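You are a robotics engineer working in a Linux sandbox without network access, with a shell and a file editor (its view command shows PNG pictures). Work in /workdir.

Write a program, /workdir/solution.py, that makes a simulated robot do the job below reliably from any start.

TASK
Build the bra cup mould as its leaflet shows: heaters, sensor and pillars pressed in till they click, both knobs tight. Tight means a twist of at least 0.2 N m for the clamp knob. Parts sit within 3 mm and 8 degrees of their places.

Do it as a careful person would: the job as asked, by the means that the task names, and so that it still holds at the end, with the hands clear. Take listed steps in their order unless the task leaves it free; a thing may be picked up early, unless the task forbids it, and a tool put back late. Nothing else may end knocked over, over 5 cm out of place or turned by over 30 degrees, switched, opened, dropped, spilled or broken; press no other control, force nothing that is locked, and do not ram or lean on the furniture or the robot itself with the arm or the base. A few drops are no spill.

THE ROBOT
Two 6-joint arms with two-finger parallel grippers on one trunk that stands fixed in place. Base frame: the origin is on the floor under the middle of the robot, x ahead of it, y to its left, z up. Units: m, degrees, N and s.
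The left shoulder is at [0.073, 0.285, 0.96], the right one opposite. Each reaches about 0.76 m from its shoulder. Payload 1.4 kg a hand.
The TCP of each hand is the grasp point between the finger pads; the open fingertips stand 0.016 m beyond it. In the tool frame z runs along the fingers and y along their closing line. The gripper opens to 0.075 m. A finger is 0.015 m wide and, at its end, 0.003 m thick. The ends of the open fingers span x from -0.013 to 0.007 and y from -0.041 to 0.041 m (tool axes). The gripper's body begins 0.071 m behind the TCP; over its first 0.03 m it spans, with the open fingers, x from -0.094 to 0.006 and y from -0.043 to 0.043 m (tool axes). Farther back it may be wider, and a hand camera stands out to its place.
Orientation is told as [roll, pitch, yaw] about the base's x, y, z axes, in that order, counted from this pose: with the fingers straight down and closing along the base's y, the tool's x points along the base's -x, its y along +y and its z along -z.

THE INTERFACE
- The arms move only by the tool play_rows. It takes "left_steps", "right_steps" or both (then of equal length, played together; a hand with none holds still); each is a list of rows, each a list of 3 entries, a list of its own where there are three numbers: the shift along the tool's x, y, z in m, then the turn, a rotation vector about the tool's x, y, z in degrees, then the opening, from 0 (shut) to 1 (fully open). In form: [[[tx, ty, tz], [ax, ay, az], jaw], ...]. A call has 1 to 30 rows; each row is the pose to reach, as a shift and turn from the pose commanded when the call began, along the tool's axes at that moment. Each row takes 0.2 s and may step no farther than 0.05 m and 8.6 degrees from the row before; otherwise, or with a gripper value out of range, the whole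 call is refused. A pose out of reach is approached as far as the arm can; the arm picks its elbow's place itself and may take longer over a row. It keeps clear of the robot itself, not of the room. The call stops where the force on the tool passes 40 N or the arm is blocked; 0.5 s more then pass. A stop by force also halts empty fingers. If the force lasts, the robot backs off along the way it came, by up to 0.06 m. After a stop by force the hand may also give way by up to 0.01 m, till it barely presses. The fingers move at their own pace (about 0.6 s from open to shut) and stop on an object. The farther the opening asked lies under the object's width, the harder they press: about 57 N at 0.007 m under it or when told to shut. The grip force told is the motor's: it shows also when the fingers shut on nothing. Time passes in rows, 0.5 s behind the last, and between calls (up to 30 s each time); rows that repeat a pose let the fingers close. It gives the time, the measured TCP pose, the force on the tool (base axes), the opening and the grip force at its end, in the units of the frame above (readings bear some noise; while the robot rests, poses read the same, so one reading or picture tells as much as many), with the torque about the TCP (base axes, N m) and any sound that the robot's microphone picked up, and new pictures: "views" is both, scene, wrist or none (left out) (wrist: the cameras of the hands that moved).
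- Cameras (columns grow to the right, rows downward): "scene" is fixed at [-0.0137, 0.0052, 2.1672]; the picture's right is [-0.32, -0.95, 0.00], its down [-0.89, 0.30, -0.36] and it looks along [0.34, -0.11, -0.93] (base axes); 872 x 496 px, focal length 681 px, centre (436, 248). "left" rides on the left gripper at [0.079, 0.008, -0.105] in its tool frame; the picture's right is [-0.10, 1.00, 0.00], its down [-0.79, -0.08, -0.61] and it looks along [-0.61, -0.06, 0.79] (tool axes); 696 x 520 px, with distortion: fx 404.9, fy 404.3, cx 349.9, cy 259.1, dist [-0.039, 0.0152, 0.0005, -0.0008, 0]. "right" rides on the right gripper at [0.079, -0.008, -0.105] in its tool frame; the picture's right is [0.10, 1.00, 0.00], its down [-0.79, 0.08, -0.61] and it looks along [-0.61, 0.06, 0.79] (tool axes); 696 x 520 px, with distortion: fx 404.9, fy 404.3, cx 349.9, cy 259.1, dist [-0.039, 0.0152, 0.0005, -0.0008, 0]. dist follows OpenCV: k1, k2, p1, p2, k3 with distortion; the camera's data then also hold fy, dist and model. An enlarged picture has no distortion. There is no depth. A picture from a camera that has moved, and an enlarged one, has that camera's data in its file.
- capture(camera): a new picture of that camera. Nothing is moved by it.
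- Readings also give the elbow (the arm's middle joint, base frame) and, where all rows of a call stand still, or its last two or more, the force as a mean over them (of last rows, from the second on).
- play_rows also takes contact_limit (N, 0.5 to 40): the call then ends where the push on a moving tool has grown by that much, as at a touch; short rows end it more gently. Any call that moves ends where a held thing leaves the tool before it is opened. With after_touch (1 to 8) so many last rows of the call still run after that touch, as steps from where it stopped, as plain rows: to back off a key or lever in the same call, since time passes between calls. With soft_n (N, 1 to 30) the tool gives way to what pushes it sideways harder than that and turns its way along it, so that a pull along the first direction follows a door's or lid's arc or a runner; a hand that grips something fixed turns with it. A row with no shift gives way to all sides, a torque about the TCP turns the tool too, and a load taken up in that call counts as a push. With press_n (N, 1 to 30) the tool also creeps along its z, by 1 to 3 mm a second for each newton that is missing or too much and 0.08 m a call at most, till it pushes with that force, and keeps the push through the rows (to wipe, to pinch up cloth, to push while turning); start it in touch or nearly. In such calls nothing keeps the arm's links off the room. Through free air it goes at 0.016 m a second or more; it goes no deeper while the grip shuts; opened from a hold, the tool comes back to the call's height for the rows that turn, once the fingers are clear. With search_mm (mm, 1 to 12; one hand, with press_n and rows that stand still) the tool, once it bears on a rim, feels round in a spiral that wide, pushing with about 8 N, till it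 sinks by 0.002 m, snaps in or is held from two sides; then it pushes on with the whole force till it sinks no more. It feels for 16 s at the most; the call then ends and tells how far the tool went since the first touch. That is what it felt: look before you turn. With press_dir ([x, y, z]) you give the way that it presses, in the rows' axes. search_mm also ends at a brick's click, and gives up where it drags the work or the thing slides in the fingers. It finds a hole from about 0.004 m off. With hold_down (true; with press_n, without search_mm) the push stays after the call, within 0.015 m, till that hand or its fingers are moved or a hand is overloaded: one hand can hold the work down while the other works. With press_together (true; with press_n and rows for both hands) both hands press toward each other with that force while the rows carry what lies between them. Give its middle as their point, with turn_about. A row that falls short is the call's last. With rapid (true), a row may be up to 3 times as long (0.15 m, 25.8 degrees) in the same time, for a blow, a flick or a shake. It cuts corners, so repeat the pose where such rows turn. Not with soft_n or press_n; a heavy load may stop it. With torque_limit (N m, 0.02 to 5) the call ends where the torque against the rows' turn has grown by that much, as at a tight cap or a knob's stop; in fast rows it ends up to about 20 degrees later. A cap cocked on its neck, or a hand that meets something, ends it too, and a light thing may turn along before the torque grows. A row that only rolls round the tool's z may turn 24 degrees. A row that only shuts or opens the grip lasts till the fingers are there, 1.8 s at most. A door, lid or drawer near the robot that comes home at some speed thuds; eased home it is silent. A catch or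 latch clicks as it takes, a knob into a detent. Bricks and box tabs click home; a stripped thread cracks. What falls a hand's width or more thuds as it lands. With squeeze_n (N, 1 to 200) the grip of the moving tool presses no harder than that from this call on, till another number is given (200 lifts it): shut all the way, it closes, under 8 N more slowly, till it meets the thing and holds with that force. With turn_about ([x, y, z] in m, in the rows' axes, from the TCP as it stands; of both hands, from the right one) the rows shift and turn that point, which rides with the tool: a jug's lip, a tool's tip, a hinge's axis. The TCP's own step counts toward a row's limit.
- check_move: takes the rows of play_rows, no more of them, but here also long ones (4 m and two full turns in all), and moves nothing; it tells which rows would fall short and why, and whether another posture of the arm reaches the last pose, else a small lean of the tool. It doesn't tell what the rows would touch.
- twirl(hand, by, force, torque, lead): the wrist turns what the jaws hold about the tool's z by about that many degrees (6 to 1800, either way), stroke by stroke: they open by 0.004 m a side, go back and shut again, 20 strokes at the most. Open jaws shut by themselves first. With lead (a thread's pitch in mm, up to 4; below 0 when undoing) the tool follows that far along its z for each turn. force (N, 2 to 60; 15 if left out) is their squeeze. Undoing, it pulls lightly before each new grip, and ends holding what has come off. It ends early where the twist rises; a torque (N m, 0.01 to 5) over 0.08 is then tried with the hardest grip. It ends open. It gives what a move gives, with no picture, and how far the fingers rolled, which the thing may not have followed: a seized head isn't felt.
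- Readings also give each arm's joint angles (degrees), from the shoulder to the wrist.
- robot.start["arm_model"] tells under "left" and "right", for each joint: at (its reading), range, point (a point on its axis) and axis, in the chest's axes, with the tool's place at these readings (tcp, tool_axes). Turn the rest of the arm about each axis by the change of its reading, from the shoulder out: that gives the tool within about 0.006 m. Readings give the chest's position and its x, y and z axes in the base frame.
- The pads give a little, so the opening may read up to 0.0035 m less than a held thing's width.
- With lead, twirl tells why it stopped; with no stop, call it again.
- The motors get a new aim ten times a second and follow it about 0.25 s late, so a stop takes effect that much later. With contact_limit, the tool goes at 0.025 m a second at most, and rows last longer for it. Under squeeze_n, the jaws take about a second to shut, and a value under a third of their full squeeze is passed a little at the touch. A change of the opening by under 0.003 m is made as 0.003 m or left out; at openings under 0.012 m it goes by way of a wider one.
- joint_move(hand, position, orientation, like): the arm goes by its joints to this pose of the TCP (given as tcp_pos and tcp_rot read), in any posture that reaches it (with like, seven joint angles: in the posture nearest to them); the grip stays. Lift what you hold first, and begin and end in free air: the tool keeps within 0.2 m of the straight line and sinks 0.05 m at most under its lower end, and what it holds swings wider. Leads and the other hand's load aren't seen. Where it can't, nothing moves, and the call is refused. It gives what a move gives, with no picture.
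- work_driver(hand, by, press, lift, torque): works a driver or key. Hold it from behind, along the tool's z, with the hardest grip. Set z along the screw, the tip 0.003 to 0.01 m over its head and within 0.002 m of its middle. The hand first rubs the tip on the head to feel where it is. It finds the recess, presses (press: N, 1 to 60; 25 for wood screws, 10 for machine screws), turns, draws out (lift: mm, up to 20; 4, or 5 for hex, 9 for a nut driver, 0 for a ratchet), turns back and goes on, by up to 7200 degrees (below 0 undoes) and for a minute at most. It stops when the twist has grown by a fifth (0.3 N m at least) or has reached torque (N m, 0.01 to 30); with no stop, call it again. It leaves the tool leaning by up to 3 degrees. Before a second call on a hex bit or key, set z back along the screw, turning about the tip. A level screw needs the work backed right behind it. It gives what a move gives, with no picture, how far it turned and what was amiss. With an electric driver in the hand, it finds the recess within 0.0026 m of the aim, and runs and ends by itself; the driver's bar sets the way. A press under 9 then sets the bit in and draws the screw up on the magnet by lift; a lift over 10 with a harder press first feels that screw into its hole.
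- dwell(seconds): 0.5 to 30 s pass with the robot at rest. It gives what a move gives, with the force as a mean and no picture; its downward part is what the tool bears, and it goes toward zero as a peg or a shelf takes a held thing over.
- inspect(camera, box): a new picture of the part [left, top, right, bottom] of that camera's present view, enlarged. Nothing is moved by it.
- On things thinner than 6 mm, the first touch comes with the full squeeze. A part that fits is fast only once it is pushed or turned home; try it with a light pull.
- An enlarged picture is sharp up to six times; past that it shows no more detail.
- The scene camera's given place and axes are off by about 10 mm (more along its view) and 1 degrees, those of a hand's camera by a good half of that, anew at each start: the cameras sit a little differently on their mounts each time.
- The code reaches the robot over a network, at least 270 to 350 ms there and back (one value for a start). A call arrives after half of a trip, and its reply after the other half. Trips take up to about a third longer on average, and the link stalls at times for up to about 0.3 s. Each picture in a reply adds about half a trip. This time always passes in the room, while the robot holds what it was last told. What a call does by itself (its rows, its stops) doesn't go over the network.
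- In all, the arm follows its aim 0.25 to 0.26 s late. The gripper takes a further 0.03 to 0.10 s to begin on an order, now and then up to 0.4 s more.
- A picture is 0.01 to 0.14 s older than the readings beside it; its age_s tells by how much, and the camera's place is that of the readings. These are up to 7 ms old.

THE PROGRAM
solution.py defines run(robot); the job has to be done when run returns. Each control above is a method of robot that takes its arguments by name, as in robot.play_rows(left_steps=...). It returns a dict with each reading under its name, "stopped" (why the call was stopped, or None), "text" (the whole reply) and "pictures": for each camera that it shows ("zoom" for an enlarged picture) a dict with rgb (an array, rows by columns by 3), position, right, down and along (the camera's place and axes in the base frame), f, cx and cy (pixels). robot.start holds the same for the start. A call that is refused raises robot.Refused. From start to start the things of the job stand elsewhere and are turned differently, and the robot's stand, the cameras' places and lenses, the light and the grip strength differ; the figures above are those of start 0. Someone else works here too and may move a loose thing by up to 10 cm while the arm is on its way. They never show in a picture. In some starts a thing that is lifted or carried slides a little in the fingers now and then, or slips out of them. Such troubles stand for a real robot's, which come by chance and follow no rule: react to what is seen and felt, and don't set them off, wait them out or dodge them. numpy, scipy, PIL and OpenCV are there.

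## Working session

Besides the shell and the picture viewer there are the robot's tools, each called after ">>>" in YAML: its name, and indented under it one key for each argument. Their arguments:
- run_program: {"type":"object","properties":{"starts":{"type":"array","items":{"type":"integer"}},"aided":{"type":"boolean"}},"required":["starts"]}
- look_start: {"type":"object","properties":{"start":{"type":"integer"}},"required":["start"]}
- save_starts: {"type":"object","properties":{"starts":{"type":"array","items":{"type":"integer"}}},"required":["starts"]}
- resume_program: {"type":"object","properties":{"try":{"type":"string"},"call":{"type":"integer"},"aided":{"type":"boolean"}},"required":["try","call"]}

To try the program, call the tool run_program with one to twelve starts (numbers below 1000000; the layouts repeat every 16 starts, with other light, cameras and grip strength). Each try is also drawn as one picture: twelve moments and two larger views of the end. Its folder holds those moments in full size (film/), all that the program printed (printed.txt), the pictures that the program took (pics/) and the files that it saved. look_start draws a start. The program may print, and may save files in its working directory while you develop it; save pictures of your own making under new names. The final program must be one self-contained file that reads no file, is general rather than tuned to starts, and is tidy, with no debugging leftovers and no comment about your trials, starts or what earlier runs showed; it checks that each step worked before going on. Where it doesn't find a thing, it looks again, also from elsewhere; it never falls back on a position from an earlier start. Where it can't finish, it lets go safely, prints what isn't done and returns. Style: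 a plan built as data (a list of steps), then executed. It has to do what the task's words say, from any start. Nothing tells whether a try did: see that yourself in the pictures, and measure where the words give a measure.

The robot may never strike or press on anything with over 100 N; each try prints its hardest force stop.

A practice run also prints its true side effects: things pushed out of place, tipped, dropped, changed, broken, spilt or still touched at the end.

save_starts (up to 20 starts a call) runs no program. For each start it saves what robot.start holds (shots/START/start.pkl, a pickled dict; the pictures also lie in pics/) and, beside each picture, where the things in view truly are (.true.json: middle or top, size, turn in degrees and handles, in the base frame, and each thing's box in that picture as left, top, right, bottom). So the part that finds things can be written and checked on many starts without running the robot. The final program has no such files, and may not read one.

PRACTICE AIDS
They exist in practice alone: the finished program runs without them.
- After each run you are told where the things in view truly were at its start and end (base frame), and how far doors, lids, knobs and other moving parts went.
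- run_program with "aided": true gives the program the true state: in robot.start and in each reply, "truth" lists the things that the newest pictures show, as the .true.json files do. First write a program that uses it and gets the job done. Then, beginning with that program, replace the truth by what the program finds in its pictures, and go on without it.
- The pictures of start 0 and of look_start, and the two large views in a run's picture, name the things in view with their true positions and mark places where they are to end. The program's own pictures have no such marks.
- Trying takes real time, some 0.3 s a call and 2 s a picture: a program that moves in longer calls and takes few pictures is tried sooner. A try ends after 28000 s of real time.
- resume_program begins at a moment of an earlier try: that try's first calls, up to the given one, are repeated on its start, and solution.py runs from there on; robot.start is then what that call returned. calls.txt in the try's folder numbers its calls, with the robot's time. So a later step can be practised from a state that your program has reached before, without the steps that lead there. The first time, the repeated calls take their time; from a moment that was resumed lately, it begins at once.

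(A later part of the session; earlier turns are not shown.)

```bash
cd /workdir; for s in 9 5; do grep -v "^   #" runs/020_start$s/log.txt | sed 's/array(//g; s/np.float64//g' | cut -c1-1500; done; tail -12 runs/020_start5/log.txt | cut -c1-200; grep -c . runs/020_start9/log.txt; grep "^   #" runs/020_start9/log.txt | sed -n '50,112p' | cut -c1-90 | grep -v capture | head -40
```

```text
right 0 [15.3 -1.1  1.7 -0.6  1.4  0.8]
right 1 [ 3.6  9.8 -1.3  0.5  2.2 -0. ]
right 2 [-0.  -0.3  1.   0.2  0.2  0.1]
right 3 [-3.1  0.1 -1.   0.  -0.2  0.2]
right 4 [-0.3  3.1 -0.4 -0.1  0.   0. ]
right 5 [ 0.   1.2  0.3 -0.  -0.  -0. ]
right 6 [-0.  -0.  -0.4 -0.2  0.  -0.1]
right 7 [ 0.7  0.7  0.3  0.  -0.1 -0.1]
left 0 [-7.9  6.1 10.3 -0.5 -0.5  1.4]
left 1 [-8.  -4.1 -4.   0.1  0.7 -0.1]
left 2 [ 1.8  1.2 -1.8 -0.4 -0.1 -0.4]
left 3 [ 1.   1.2  0.8 -0.1  0.5 -0.1]
left 4 [-0.2  0.1 -0.4 -0.  -0.2 -0.1]
left 5 [ 1.3 -0.8 -0.1  0.1 -0.1  0.1]
left 6 [ 1.4  2.7 -1.3  0.3 -0.2 -0. ]
left 7 [-2.1 -0.7 -0.3  0.   0.2 -0.1]
left 8 [ 0.2 -0.9 -0.2 -0.  -0.1 -0.1]
right [-0.  -0.  -5.   0.1 -1.3  0. ] [ 0.    0.38 -0.29 -1.17  0.88 -0.9 ] [-9.8 -2.8 14.3 -0.3  0.3  0. ]
left [12.  -0.2 -0.8  0.5 -1.2  0. ] [ 0.15  0.05  0.52 -0.08  1.59  0.75] [-3.1 -0.7  8.2  0.1 -0.2  0. ]
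leaflet 0.8604452013121597 2385 [166.7   1.5 -16.8   0.3   0.2   0.3]
survey 16 [('plate', 0.0, [ 596., -189.,  761.])), ('rack', (2.67), [ 641., -480.,  762.])), ('pillar', 2.1, [ 675., -380.,  788.])), ('pillar', 2.1, [ 675., -430.,  787.])), ('pillar', 2.1, [ 676., -480.,  787.])), ('pillar', 2.1, [ 677., -530.,  786.])), ('frame', (3.3), [645., 125., 758.])), ('die', (3.68), [478.,  87., 782.])), ('die', (2.23), [413., 238., 771.])), ('die rack', (2.24), [483., 159., 757.])), ('spring', (2.47), [ 429., -325.,  763.])), ('spring', (1.66), [ 452., -505.,  763.])), ('spring', (1.6), [ 771., -456.,  749.])), ('spring', (2.33), [ 420., -662.,  763.])), ('knob', (2.81), [ 445., -394.,  749.])), ('knob', (2.66), [ 383., -509.,  749.])), ('sensor', (1.21), [ 517., -489.,  746.])), ('heater', (2.18), [ 462., -466.,  748.])), ('heater', (1.61), [ 523., -567.,  748.])), ('heater', (1.5), [ 434., -594.,  748.])), ('heater', (1.49), [ 727., -383.,  748.]))]
CHECKPOINT 112
right 0 [ -5.4 -14.6  -2.4  -1.6  -0.3  -0.5]
right 1 [ 1.1  0.9  2.5  0.4  0.1 -0.1]
right 2 [ 0.4 -1.1 -0.  -0.   0.2  0.1]
right 3 [ 0.2  0.6  0.2 -0.2  0.3 -0.2]
right 4 [-0.6 -1.1 -0.6  0.1 -0.2  0.1]
right 5 [-0.4 -1.1  0.3  0.3  0.7  0.1]
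right 6 [-0.2 -0.4 -0.3  0.3  0.   0.1]
right 7 [-0.5  1.   0.2  0.1 -0.1  0.1]
left 0 [14.8 -3.5 -4.9  0.4  0.3 -2.2]
left 1 [-8.4 -4.  -4.9  0.8  0.5  0.4]
left 2 [ 0.6  0.9 -0.5 -0.3 -0.1  0.2]
left 3 [-1.8 -2.8  1.2 -0.  -0.2 -0. ]
left 4 [ 1.   2.2 -1.3  0.1  0.2  0.1]
left 5 [-0.   0.1  0.1  0.   0.2 -0.1]
left 6 [ 1.1  0.6  1.4  0.  -0.1  0.2]
left 7 [ 0.5 -0.1  0.6 -0.1  0.   0. ]
left 8 [-0.3 -0.3 -0.1  0.1 -0.3 -0.1]
right [ 0.  -0.  -5.6  0.  -1.1  0. ] [0.   0.09 0.14 3.1  1.41 1.32] [-0.1 -1.3  0.2  0.2  0.4  0.1]
left [-7.5  0.2 -6.   0.3 -0.8 -0.1] [-0.31 -0.25 -0.28  0.75 -0.18 -2.58] [-4.4  0.2 -8.5  0.4  0.1 -0.1]
leaflet 0.295582152716696 1717 [154.  -10.8 -21.   -0.1   0.7   1.7]
   #70 t193.8 play_rows r n17 p[0.4895, -0.3755, 0.9977] F[-2.6, -0.3, -0.6] w0.075 g0.0 
   #71 capture {'camera': 'right'}
   #72 t198.2 play_rows r n15 p[0.552, -0.1265, 0.9481] F[-2.0, 0.1, -0.1] w0.075 g0.1 
   #73 t201.3 play_rows r n11 p[0.5489, 0.0566, 0.9592] F[-0.8, -1.4, -0.1] w0.075 g0.0 
   #74 capture {'camera': 'right'}
   #75 t206.4 play_rows r n18 p[0.6459, -0.2084, 0.9898] F[-4.0, -0.4, -0.8] w0.075 g0.1 
   #76 t208.8 play_rows r n8 p[0.6696, -0.2895, 1.0262] F[-2.4, -0.9, -1.0] w0.075 g0.2 
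   #77 capture {'camera': 'right'}
   #78 t214.1 play_rows r n19 p[0.5827, -0.5051, 0.9806] F[1.8, -0.6, 0.7] w0.075 g0.0 
   #79 capture {'camera': 'right'}
   #80 t218.9 play_rows r n17 p[0.3883, -0.3566, 1.0661] F[1.2, -1.2, 0.3] w0.075 g0.0 
   #81 t221.5 play_rows r n9 p[0.2677, -0.2954, 1.0883] F[0.6, -0.7, 0.8] w0.075 g0.3 
134
   #50 t133.6 play_rows l n11 p[0.4395, -0.1761, 0.9347] F[1.3, -1.1, 0.4] w0.075 g0.1 
   #52 t138.2 play_rows l n15 p[0.5047, -0.0826, 0.9426] F[3.5, -1.5, -0.2] w0.075 g0.0 
   #53 t140.8 play_rows l n8 p[0.5064, -0.0204, 0.961] F[-0.4, -0.7, -1.5] w0.075 g0.1 
   #55 t145.8 play_rows l n17 p[0.4672, -0.0605, 0.9202] F[0.8, -0.2, -1.1] w0.075 g0.0 
   #56 t150.8 play_rows l n21 p[0.4656, -0.0844, 0.9235] F[-0.2, 0.3, 0.1] w0.075 g0.2 
   #58 t156.7 play_rows l n21 p[0.4201, -0.1343, 0.9137] F[0.4, -0.4, -0.1] w0.075 g0.1 
   #59 t160.0 play_rows l n12 p[0.4305, -0.1764, 0.935] F[0.9, 0.0, 0.1] w0.075 g0.1 
   #61 t167.1 play_rows l n21 p[0.4967, 0.1422, 1.0434] F[2.7, -1.0, 0.5] w0.075 g0.0 
   #63 t172.5 play_rows l n19 p[0.3169, 0.2499, 1.104] F[1.2, -1.4, 0.6] w0.075 g0.0 
   #64 t175.0 play_rows l n8 p[0.2544, 0.3043, 1.0909] F[1.0, -0.5, 1.2] w0.075 g0.0 
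   #65 t179.3 play_rows r n17 p[0.4357, -0.3535, 1.0042] F[-2.9, 1.6, -2.6] w0.075 g0.1 
   #66 t181.3 play_rows r n6 p[0.4785, -0.3984, 0.965] F[-1.9, 2.1, -0.2] w0.075 g0.0 
   #68 t186.3 play_rows r n17 p[0.621, -0.4938, 0.9689] F[-4.9, 1.0, -1.3] w0.075 g0.1 
   #70 t192.7 play_rows r n24 p[0.3902, -0.1927, 1.0473] F[1.7, -0.7, 0.3] w0.075 g0.2 
   #71 t194.5 play_rows r n5 p[0.3318, -0.1652, 1.0434] F[2.1, 0.2, 0.8] w0.075 g0.1 
   #73 t200.7 play_rows r n23 p[0.4754, -0.5484, 0.9852] F[-2.5, 2.0, -1.1] w0.075 g0.0 
   #74 t202.2 play_rows r n3 p[0.466, -0.5943, 0.9765] F[-3.5, 3.2, -2.2] w0.075 g0.0 
   #76 t208.7 play_rows r n25 p[0.5915, 0.0932, 0.9503] F[-5.2, -3.1, -0.2] w0.075 g0.0 
   #77 t210.4 play_rows r n4 p[0.5339, 0.1814, 0.9518] F[-2.0, -1.5, -0.1] w0.075 g0.1 
   #79 t216.0 play_rows r n20 p[0.7169, -0.2609, 0.9044] F[-3.6, 0.1, -0.8] w0.075 g0.0 
   #80 t220.7 play_rows r n19 p[0.6359, -0.7054, 0.9589] F[1.2, -1.3, 0.7] w0.075 g0.0 
   #82 t225.8 play_rows r n18 p[0.5937, -0.3633, 1.038] F[1.3, -0.4, 0.1] w0.075 g0.1 
   #84 t231.9 play_rows r n22 p[0.3769, 0.1151, 1.002] F[1.1, 1.1, 0.2] w0.075 g0.2 
   #86 t237.0 play_rows r n18 p[0.3841, -0.1903, 1.0604] F[0.3, 0.4, 0.5] w0.075 g0.1 
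   #87 t240.9 play_rows r n15 p[0.2485, -0.2965, 1.0849] F[0.7, -0.6, 0.3] w0.075 g0.1 
   #88 t245.2 play_rows l n17 p[0.4365, 0.2365, 1.0983] F[0.1, 0.6, -0.1] w0.075 g0.1 
   #89 t250.2 play_rows l n20 p[0.6278, 0.0934, 1.0041] F[-4.0, 2.9, -1.3] w0.075 g0.1 
   #90 t251.7 play_rows l n3 p[0.6433, 0.0868, 0.9789] F[0.3, 0.0, 0.4] w0.075 g0.1 
   #92 t254.6 play_rows l n7 p[0.6512, 0.1834, 0.9629] F[3.8, -2.5, 0.2] w0.075 g0.0 
   #94 t260.9 play_rows l n23 p[0.3984, 0.2215, 1.1098] F[1.4, -1.7, 1.0] w0.075 g0.0 
   #95 t266.4 play_rows l n23 p[0.2508, 0.3039, 1.0863] F[-1.0, -1.4, -2.1] w0.075 g0.0 
   #96 t267.4 play_rows l n1 p[0.2507, 0.3033, 1.0862] F[0.8, -0.4, -0.1] w0.075 g0.1 
   #97 t271.1 play_rows r n14 p[0.319, -0.3599, 0.9626] F[0.4, -0.8, 0.5] w0.075 g0.0 
   #99 t276.0 play_rows r n17 p[0.6076, -0.2909, 0.9521] F[-3.9, 0.5, -1.0] w0.075 g0.1 
   #100 t279.5 play_rows r n13 p[0.7349, -0.1931, 0.9431] F[-0.2, -0.4, 0.5] w0.075 g0.0 
   #102 t286.0 play_rows r n25 p[0.3703, -0.7695, 0.9825] F[0.2, -1.3, -0.8] w0.075 g0.0 
   #104 t292.1 play_rows r n23 p[0.7141, -0.3956, 0.9606] F[-2.6, 0.4, -0.9] w0.075 g0.1 
   #106 t297.5 play_rows r n19 p[0.6183, -0.614, 0.9322] F[1.4, 0.1, 0.4] w0.075 g0.0 
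   #107 t301.3 play_rows r n15 p[0.5577, -0.7628, 0.9299] F[2.0, -0.8, 0.0] w0.075 g0.1 
   #109 t328.0 play_rows l n2 p[0.2587, 0.3062, 1.0866] F[-0.6, 0.5, -0.6] w0.075 g0.1 
```

```bash
cd /workdir && ls dev dev/src && wc -l dev/src/*
```

```text
dev:
__pycache__
build.py
calib.py
core.py
data.py
det1.py
det2.py
det3.py
det3.sh
devtail.py
dims.py
dry.py
ed.py
exp1.py
exp2.py
exp3.py
exp4.py
exp5.py
exp6.py
exp7.py
exp8.py
exp9.py
exp_survey.py
explib.py
kin.py
lab.py
mont.py
ov.py
pic.py
src
vis0.py
x.sh

dev/src:
00_head.py
10_geometry.py
20_picture.py
30_arm.py
40_models.py
45_finding.py
50_motion.py
60_bench.py
70_planning.py
   23 dev/src/00_head.py
  130 dev/src/10_geometry.py
  297 dev/src/20_picture.py
  259 dev/src/30_arm.py
  156 dev/src/40_models.py
  113 dev/src/45_finding.py
  104 dev/src/50_motion.py
  257 dev/src/60_bench.py
  102 dev/src/70_planning.py
 1441 total
```

```bash
cd /workdir && cat dev/src/00_head.py dev/src/10_geometry.py dev/src/20_picture.py
```

```text
"""Builds the bra cup mould of the leaflet with two soft arms.

The world frame is the robot's base frame, levelled on the mould's plate. All lengths are in
metres and all angles in radians. Poses are 4 x 4 matrices, or stacks of them.
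"""
import itertools
from dataclasses import dataclass, field, replace
from functools import cached_property

import cv2
import numpy as np
from scipy.optimize import least_squares
from scipy.spatial import cKDTree
from scipy.spatial.transform import Rotation

MM = 0.001
DEG = np.pi / 180
TABLE = 0.74
X, Y, Z = np.eye(3)


class Trouble(Exception):
    """A step did not work as meant."""
# ------------------------------------------------------------------ geometry


def unit(v):
    return v / np.maximum(np.linalg.norm(v, axis=-1, keepdims=True), 1e-12)


def shift(x=0.0, y=0.0, z=0.0):
    x, y, z = np.broadcast_arrays(x, y, z)
    T = np.tile(np.eye(4), x.shape + (1, 1))
    T[..., 0, 3], T[..., 1, 3], T[..., 2, 3] = x, y, z
    return T


def rot(axis, angle):
    """Turn about the x, y or z axis."""
    i, j = {"x": (1, 2), "y": (2, 0), "z": (0, 1)}[axis]
    T = np.tile(np.eye(4), np.shape(angle) + (1, 1))
    T[..., i, i] = T[..., j, j] = np.cos(angle)
    T[..., j, i], T[..., i, j] = np.sin(angle), -np.sin(angle)
    return T


def pose(position, axes):
    T = shift(*position)
    T[:3, :3] = axes
    return T


def inverse(T):
    return np.linalg.inv(T)


def apply(T, points):
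    return points @ np.swapaxes(T[..., :3, :3], -1, -2) + T[..., None, :3, 3]


def moved(T, twist):
    """T shifted by twist[:3] and turned about its own origin by twist[3:], in world axes."""
    return pose(T[:3, 3] + twist[:3], Rotation.from_rotvec(twist[3:]).as_matrix() @ T[:3, :3])


def difference(A, B):
    """The twist that takes B to A."""
    turn = Rotation.from_matrix(A[..., :3, :3] @ np.swapaxes(B[..., :3, :3], -1, -2)).as_rotvec()
    return np.concatenate([A[..., :3, 3] - B[..., :3, 3], turn], -1)


def between(A, B, count):
    """Poses on the straight way from A to B, without A."""
    twist = difference(B, A)
    return np.array([moved(A, twist * k / count) for k in range(1, count + 1)])


def raised(T, height):
    return shift(z=height) @ T


def flat(T, height=0.0):
    """The pose laid level at a height."""
    return shift(*T[:2, 3], height) @ rot("z", np.arctan2(T[1, 0], T[0, 0]))


def angle_between(a, b):
    return np.arccos(np.clip(np.sum(unit(a) * unit(b), -1), -1, 1))


def tool_axes(heading, tilt, spin=0.0):
    """Fingers down, leaning by tilt toward heading with the camera below, then spun."""
    return rot("z", heading) @ rot("y", np.pi - tilt) @ rot("z", spin)


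def grid(*values):
    return [v.ravel() for v in np.meshgrid(*values, indexing="ij")]


class Solids:
    """A set of boxes and cylinders, with signed distances and sight lines."""

    def __init__(self, poses=(), halves=(), rounds=()):
        self.poses = np.reshape(poses, (-1, 4, 4))
        self.halves = np.reshape(halves, (-1, 3))
        self.rounds = np.array(rounds, bool)

    def __add__(self, other):
        return Solids(np.r_[self.poses, other.poses], np.r_[self.halves, other.halves],
                      np.r_[self.rounds, other.rounds])

    def at(self, T):
        return Solids(T @ self.poses, self.halves, self.rounds)

    def distance(self, points, far=0.06):
        """Distance of each point from the nearest solid, told up to far."""
        cloud = points.reshape(-1, 3)
        result = np.full(len(cloud), far)
        x, y, z = np.ascontiguousarray(cloud.T)
        for T, half, is_round in zip(self.poses, self.halves, self.rounds):
            span = np.abs(T[:3, :3]) @ half + far
            near = np.flatnonzero((np.abs(z - T[2, 3]) < span[2]) & (np.abs(x - T[0, 3]) < span[0])
                                  & (np.abs(y - T[1, 3]) < span[1]))
            if len(near):
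                local = np.abs((cloud[near] - T[:3, 3]) @ T[:3, :3])
                if is_round:
                    local[:, 0], local[:, 1] = np.hypot(local[:, 0], local[:, 1]), -1.0
                out = local - half
                gap = np.linalg.norm(np.maximum(out, 0), axis=1) + np.minimum(out.max(1), 0)
                result[near] = np.minimum(result[near], gap)
        return result.reshape(points.shape[:-1])

    def hide(self, points, eye, depth=0.3 * MM):
        """Which points lie behind a solid that is shrunk by depth, seen from the eye."""
        axes, half = self.poses[:, :3, :3], (self.halves - depth)[:, None]
        start = (points - self.poses[:, None, :3, 3]) @ axes
        way = (eye - points) @ axes + 1e-12
        enter, leave = (-start - half * np.sign(way)) / way, (-start + half * np.sign(way)) / way
        a, b = np.sum(way[..., :2] ** 2, 2), np.sum((start * way)[..., :2], 2)
        root = np.sqrt(np.maximum(b * b - a * (np.sum(start[..., :2] ** 2, 2) - half[..., 0] ** 2), 0))
        enter[self.rounds, :, :2] = ((-b - root) / a)[self.rounds, :, None]
        leave[self.rounds, :, :2] = ((-b + root) / a)[self.rounds, :, None]
        return np.any(np.maximum(enter.max(2), 0.002) < np.minimum(leave.min(2), 0.9), 0)


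def box(x, y, z):
    """A box from its three ranges."""
    span = np.array([x, y, z], float)
    return Solids([shift(*span.mean(1))], [(span[:, 1] - span[:, 0]) / 2], [False])


def cylinder(radius, z, x=0.0, y=0.0):
    return Solids([shift(x, y, (z[0] + z[1]) / 2)], [[radius, radius, (z[1] - z[0]) / 2]], [True])
# ------------------------------------------------------------------ pictures and outline fitting

EDGE = 0.012


def given_place(data):
    """The camera's pose as the robot tells it."""
    axes = np.stack([data["right"], data["down"], data["along"]], 1)
    return pose(data["position"], Rotation.from_matrix(axes).as_matrix())


class Picture:
    """A pinhole picture and the pose of its camera in the world."""

    def __init__(self, rgb, f, centre, place):
        self.rgb, self.f, self.centre, self.place = rgb, f, np.array(centre, float), place
        self.tone = cv2.GaussianBlur(np.log(rgb.astype(np.float32) + 25), (0, 0), 0.8)
        self.screen = Solids()
        self.clear = np.pad(np.ones(np.subtract(rgb.shape[:2], 8), np.uint8), 4)
        self.maps = {}

    @classmethod
    def of(cls, data, place):
        rgb, f = np.ascontiguousarray(data["rgb"]), data["f"]
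        cx, cy = data["cx"] - 0.5, data["cy"] - 0.5
        if np.any(data.get("dist", 0)):
            lens = np.array([[f, 0, cx], [0, data.get("fy", f), cy], [0, 0, 1]])
            pinhole = np.array([[f, 0, cx], [0, f, cy], [0, 0, 1]])
            maps = cv2.initUndistortRectifyMap(lens, np.array(data["dist"], float), None, pinhole,
                                               rgb.shape[1::-1], cv2.CV_32FC1)
            rgb = cv2.remap(rgb, *maps, cv2.INTER_CUBIC, borderMode=cv2.BORDER_REPLICATE)
        return cls(rgb, f, (cx, cy), place)

    @property
    def eye(self):
        return self.place[:3, 3]

    def project(self, points):
        local = (points - self.eye) @ self.place[:3, :3]
        return local[..., :2] / np.maximum(local[..., 2:], 1e-3) * self.f + self.centre

    def sees(self, pixels):
        u, v = pixels[..., 0], pixels[..., 1]
        return (u > 4) & (v > 4) & (u < self.clear.shape[1] - 5) & (v < self.clear.shape[0] - 5)

    def on_level(self, pixels, height):
        """Where the sight lines of these pixels cross a level plane."""
        slopes = (pixels - self.centre) / self.f
        rays = np.concatenate([slopes, np.ones_like(slopes[..., :1])], -1) @ self.place[:3, :3].T
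        return self.eye + rays * (height - self.eye[2]) / np.minimum(rays[..., 2:], -1e-3)

    def pixel_size(self, point):
        return max((point - self.eye) @ self.place[:3, 2], 0.02) / self.f

    def sample(self, image, pixels):
        """Values of an image of this picture's size at a 2-d array of pixels."""
        return cv2.remap(image, pixels.astype(np.float32), None, cv2.INTER_LINEAR,
                         borderMode=cv2.BORDER_REPLICATE)

    def edges(self, pixels, normals, signs, reach):
        """Offset along each normal of the best edge within reach, and its strength."""
        step = 0.5
        offsets = np.arange(-np.ceil(reach / step) - 2, np.ceil(reach / step) + 3) * step
        line = pixels[:, None] + normals[:, None] * offsets[:, None]
        side = normals[:, None, ::-1] * [1.2, -1.2]
        tone = sum(self.sample(self.tone, line + k * side) for k in (-1, 0, 1)) / 3
        slope = (tone[:, 2:] - tone[:, :-2]) / (2 * step)
        strength = np.sqrt(np.mean(slope ** 2, 2))
        strength[slope.mean(2) * signs[:, None] < 0] *= 0.1
        left, middle, right = strength[:, :-2], strength[:, 1:-1], strength[:, 2:]
        offsets = offsets[2:-2]
        merit = np.sqrt(middle) * np.exp(-0.5 * (offsets / reach) ** 2)
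        best = np.arange(len(pixels)), (merit * ((middle >= left) & (middle >= right))).argmax(1)
        a, b, c = left[best], middle[best], right[best]
        fine = np.clip(0.5 * (a - c) / np.minimum(a - 2 * b + c, -1e-6), -0.5, 0.5)
        gaps = offsets[best[1]] + fine * step
        found = (pixels + normals * gaps[:, None])[:, None] + side * np.array([-2, -1, 0, 1, 2])[:, None]
        tone = self.sample(self.tone, found)
        ripple = np.sqrt(np.mean((tone[:, 2:] - tone[:, :-2]) ** 2, (1, 2))) / 2.4
        return gaps, np.maximum(b - 1.5 * ripple, 0) * ((b >= a) & (b >= c))

    def cover(self, solids):
        """Take the parts of the picture that lie behind these boxes out of sight."""
        self.screen += solids
        for T, half in zip(solids.poses, solids.halves):
            corners = apply(T, np.stack(grid(*[np.linspace(-h, h, 5) for h in half]), 1))
            corners = corners[(corners - self.eye) @ self.place[:3, 2] > 0.02]
            if len(corners):
                cv2.fillConvexPoly(self.clear, cv2.convexHull(self.project(corners).astype(np.int32)), 0)
        return self

    @cached_property
    def open_view(self):
        """Where a small thing shows whole."""
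        return cv2.erode(self.clear, disc(24))

    def edge_maps(self, slack):
        """For eight directions, how plainly an edge runs that way within some pixels."""
        if slack not in self.maps:
            across, down = (cv2.Sobel(self.tone, -1, *order) / 8 for order in ((1, 0), (0, 1)))
            xx, xy, yy = (np.mean(a * b, 2) for a, b in ((across, across), (across, down), (down, down)))
            strength = np.clip(np.sqrt(xx + yy) / (3 * EDGE), 0, 1)
            maps = []
            for k in range(8):
                c, s = np.float32([np.cos(k * np.pi / 8), np.sin(k * np.pi / 8)])
                plain = strength * ((s * s * xx - 2 * s * c * xy + c * c * yy) / (xx + yy + 1e-9)) ** 8
                maps.append(sum(cv2.dilate(plain, disc(r)) for r in (slack // 2, slack)) / 2)
            self.maps[slack] = (np.array(maps) - 0.5 * np.mean(maps, 0)) * self.clear
        return self.maps[slack]


def disc(radius):
    return cv2.getStructuringElement(cv2.MORPH_ELLIPSE, (2 * radius + 1, 2 * radius + 1))


@dataclass
class Shape:
    """A body: solids that fill it and the lines that show in pictures.

    rings are (x, y, z, radius, sign) about the z axis, with sign 1 where they are darker inside.
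    cones are (x, y, z0, radius0, z1, radius1) and show by their flanks. lines are pairs of points.
    """
    solids: Solids
    rings: list = field(default_factory=list)
    cones: list = field(default_factory=list)
    lines: list = field(default_factory=list)

    def plus(self, other, at):
        """This shape with another one standing at a point."""
        x, y, z = at
        return Shape(self.solids + other.solids.at(shift(*at)),
                     self.rings + [np.add(ring, (x, y, z, 0, 0)) for ring in other.rings],
                     self.cones + [np.add(cone, (x, y, z, 0, z, 0)) for cone in other.cones],
                     self.lines + [np.add(line, at) for line in other.lines])

    def outline(self, T, eye, spacing):
        """Points, tangents and contrast signs of the lines at pose T, hidden ones too."""
        eye = apply(inverse(T), eye[None])[0]
        parts = []

        def add_line(a, b):
            count = min(max(int(np.linalg.norm(b - a) / spacing), 2), 40)
            along = (np.arange(count)[:, None] + 0.5) / count
            parts.append((a + (b - a) * along, np.tile(unit(b - a), (count, 1)), np.zeros(count)))

        for x, y, z, radius, sign in self.rings:
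            count = min(max(int(2 * np.pi * radius / spacing), 12), 96)
            angle = np.arange(count)[:, None] * 2 * np.pi / count
            cos, sin = np.cos(angle), np.sin(angle)
            parts.append(([x, y, z] + radius * (cos * X + sin * Y), cos * Y - sin * X,
                          np.full(count, sign * np.sign(eye[2] - z))))
        for x, y, z0, r0, z1, r1 in self.cones:
            cosine = (r0 + (eye[2] - z0) * (r1 - r0) / (z1 - z0)) / max(np.hypot(eye[0] - x, eye[1] - y), 1e-6)
            if abs(cosine) < 0.9:
                for sense in (-1, 1):
                    angle = np.arctan2(eye[1] - y, eye[0] - x) + sense * np.arccos(cosine)
                    out = np.array([np.cos(angle), np.sin(angle), 0])
                    add_line([x, y, z0] + r0 * out, [x, y, z1] + r1 * out)
        for a, b in self.lines:
            add_line(np.array(a, float), np.array(b, float))
        points, tangents, signs = (np.concatenate(column) for column in zip(*parts))
        return apply(T, points), tangents @ T[:3, :3].T, signs

    def trace(self, picture, T, others=None):
        """The visible outline at pose T: world points, pixels, normals and signs."""
        points, tangents, signs = self.outline(T, picture.eye, 3 * picture.pixel_size(T[:3, 3]))
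        pixels = picture.project(points)
        run = picture.project(points + 0.1 * MM * tangents) - pixels
        normals = unit(run)[:, ::-1] * [-1, 1]
        seen = picture.sees(pixels) & (np.hypot(*run.T) * picture.pixel_size(T[:3, 3]) > 0.05 * MM)
        seen[seen] = ~self.solids.at(T).hide(points[seen], picture.eye)
        seen[seen] = ~(picture.screen + (others or Solids())).hide(points[seen], picture.eye, -0.9 * MM)
        return points[seen], pixels[seen], normals[seen], signs[seen]


@dataclass
class Fit:
    """A fitted pose, the share of the visible outline that lies on edges, and its size."""
    pose: np.ndarray
    support: float
    count: int

    @property
    def merit(self):
        return self.support ** 2 * self.count ** 0.25


def freedom(shifts, turns, axes=np.eye(3)):
    """Twists by which a pose may be expected to be off, along and about these axes."""
    twists = np.zeros((6, 6))
    twists[:3, :3], twists[3:, 3:] = axes * np.multiply(shifts, MM), axes * np.multiply(turns, DEG)
    return twists


def fit_outline(pictures, shape, start, twists, reach, others=None):
    """Move a shape along the twists till its outline lies on the pictures' edges."""
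    amounts, T, found = np.zeros(twists.shape[1]), start, Fit(start, 0.0, 0)
    for share in (1.0, 0.6, 0.3, 0.1, 0.0):
        rows, gaps, strengths, widths, bearings = [], [], [], [], []
        for picture in pictures:
            points, pixels, normals, signs = shape.trace(picture, T, others)
            if len(points) < 4:
                continue
            width = max(2.0, share * reach / picture.pixel_size(T[:3, 3]))
            gap, strength = picture.edges(pixels, normals, signs, width)
            local = (points - picture.eye) @ picture.place[:3, :3]
            pull = np.c_[normals, -np.sum(normals * local[:, :2], 1) / local[:, 2]] * picture.f / local[:, 2:]
            pull = pull @ picture.place[:3, :3].T
            rows.append(np.c_[pull, np.cross(points - T[:3, 3], pull)] @ twists)
            gaps.append(gap), strengths.append(strength), widths.append(np.full(len(gap), width))
            bearings.append(np.arctan2(normals[:, 1], normals[:, 0]) % np.pi // (np.pi / 6))
        if not rows:
            return found
        rows, gaps, strengths, widths, bearings = map(np.concatenate, (rows, gaps, strengths, widths, bearings))
        trust = np.clip(strengths / (3 * EDGE), 0, 1) ** 2
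        step = np.zeros_like(amounts)
        for tightness in (1.0, 0.5, 0.3, 0.3):
            weight = trust / (1 + ((gaps - rows @ step) / (tightness * widths)) ** 2) ** 2 / (0.4 * widths) ** 2
            step = np.linalg.solve(rows.T * weight @ rows + np.eye(len(step)), rows.T * weight @ gaps - amounts)
        amounts = amounts + step
        T = moved(start, twists @ amounts)
        rarity = 1 / (np.sum(bearings[:, None] == bearings, 1) + 0.15 * len(gaps))
        found = Fit(T, np.average((strengths > 0.6 * EDGE) & (np.abs(gaps - rows @ step) < 1.0), weights=rarity), len(gaps))
    return found


def outline_scores(picture, shape, poses, offsets, slack):
    """How well a shape's outline meets the picture's edges, for each pose and each shift of it."""
    pixel = picture.pixel_size(poses[0][:3, 3])
    maps = picture.edge_maps(int(np.clip(round(slack / pixel), 1, 10)))
    (rows, columns), axes = picture.clear.shape, picture.place[:3, :3]
    shifts = np.float32(offsets @ axes).T[:, :, None]
    scores = []
    for T in poses:
        points, tangents, _ = shape.outline(T, picture.eye, max(4 * pixel, 2 * slack))
        run = picture.project(points + 0.1 * MM * tangents) - picture.project(points)
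        directions = np.round(np.arctan2(run[:, 1], run[:, 0]) / (np.pi / 8)).astype(np.int32) % 8
        x, y, z = np.float32((points - picture.eye) @ axes).T[:, None] + shifts
        scale = float(picture.f) / np.maximum(z, 0.01)
        u = np.clip(x * scale + float(picture.centre[0] + 0.5), 0, columns - 1).astype(np.int32)
        v = np.clip(y * scale + float(picture.centre[1] + 0.5), 0, rows - 1).astype(np.int32)
        at = v * columns + u
        scores.append(maps.take(at + directions * rows * columns).sum(1) / (picture.clear.take(at).sum(1) + 0.3 * len(points)))
    return np.array(scores)


def search_outline(pictures, shape, poses, offsets, slack, count):
    """The few shifted poses at which a shape's outline best meets the pictures' edges."""
    scores = sum(outline_scores(picture, shape, poses, offsets, slack) for picture in pictures)
    return [(scores[k].max(), shift(*offsets[scores[k].argmax()]) @ poses[k]) for k in np.argsort(-scores.max(1))[:count]]


def dark_holes(picture, height):
    """Middles (as complex numbers) and diameters of the round dark spots on a level plane."""
    grey = cv2.GaussianBlur(picture.rgb.max(2), (0, 0), 0.7)
    middles, sizes = [], []
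    for level in np.geomspace(14, 130, 9):
        for contour in cv2.findContours((grey < level).astype(np.uint8), cv2.RETR_LIST, cv2.CHAIN_APPROX_NONE)[0]:
            if not 10 <= len(contour) <= 500 or cv2.contourArea(contour, True) > 0:
                continue
            rim = (picture.on_level(contour[:, 0].astype(float), height)[:, :2] / MM).astype(np.float32)
            (x, y), (short, long), _ = cv2.fitEllipse(rim)
            if 3 < short and long < min(40, 1.5 * short) and cv2.contourArea(rim) > 0.72 * short * long:
                middle = complex(x, y) * MM
                size = (short + long) / 2 * MM + picture.pixel_size(np.array([x * MM, y * MM, height]))
                twins = [k for k, m in enumerate(middles) if abs(m - middle) < 3 * MM]
                if twins:
                    middles[twins[0]], sizes[twins[0]] = middle, size
                else:
                    middles.append(middle), sizes.append(size)
    return np.array(middles), np.array(sizes)


def match_holes(picture, pattern, height, slack, near=None):
    """Find a pattern of (x, y, radius) holes: the pose, and the pixels of the matched holes."""
    seen, sizes = dark_holes(picture, height)
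    if len(seen) < 4:
        return None, {}
    model = pattern[:, 0] + 1j * pattern[:, 1]
    alike = np.abs(np.log(sizes[:, None] / 2 / pattern[:, 2])) < 0.35
    spot, hole = np.nonzero(alike)
    a, b = np.triu_indices(len(spot), 1)
    a, b = a[hole[a] != hole[b]], b[hole[a] != hole[b]]
    turn = (seen[spot[a]] - seen[spot[b]]) / (model[hole[a]] - model[hole[b]])
    origin = seen[spot[a]] - turn * model[hole[a]]
    keep = np.abs(np.abs(turn) - 1) < slack
    if near is not None:
        keep &= (np.abs(origin - complex(*near[:2, 3])) < 0.09) & (np.abs(turn - complex(*near[:2, 0])) < 0.35)
    if not keep.any():
        return None, {}
    turn, origin = turn[keep], origin[keep]
    gaps = np.abs((turn[:, None] * model + origin[:, None])[:, None] - seen[:, None]) + ~alike
    tolerance = 2 * MM + 0.05 * slack
    best = (np.maximum(0, 1 - (gaps.min(1) / tolerance) ** 2).sum(1) + 0.2 * turn.real).argmax()
    pixels = picture.project(np.c_[seen.real, seen.imag, np.full(len(seen), height)])
    matched = {k: pixels[gap.argmin()] for k, gap in enumerate(gaps[best].T) if gap.min() < tolerance}
    return shift(origin[best].real, origin[best].imag, height) @ rot("z", np.angle(turn[best])), matched
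```

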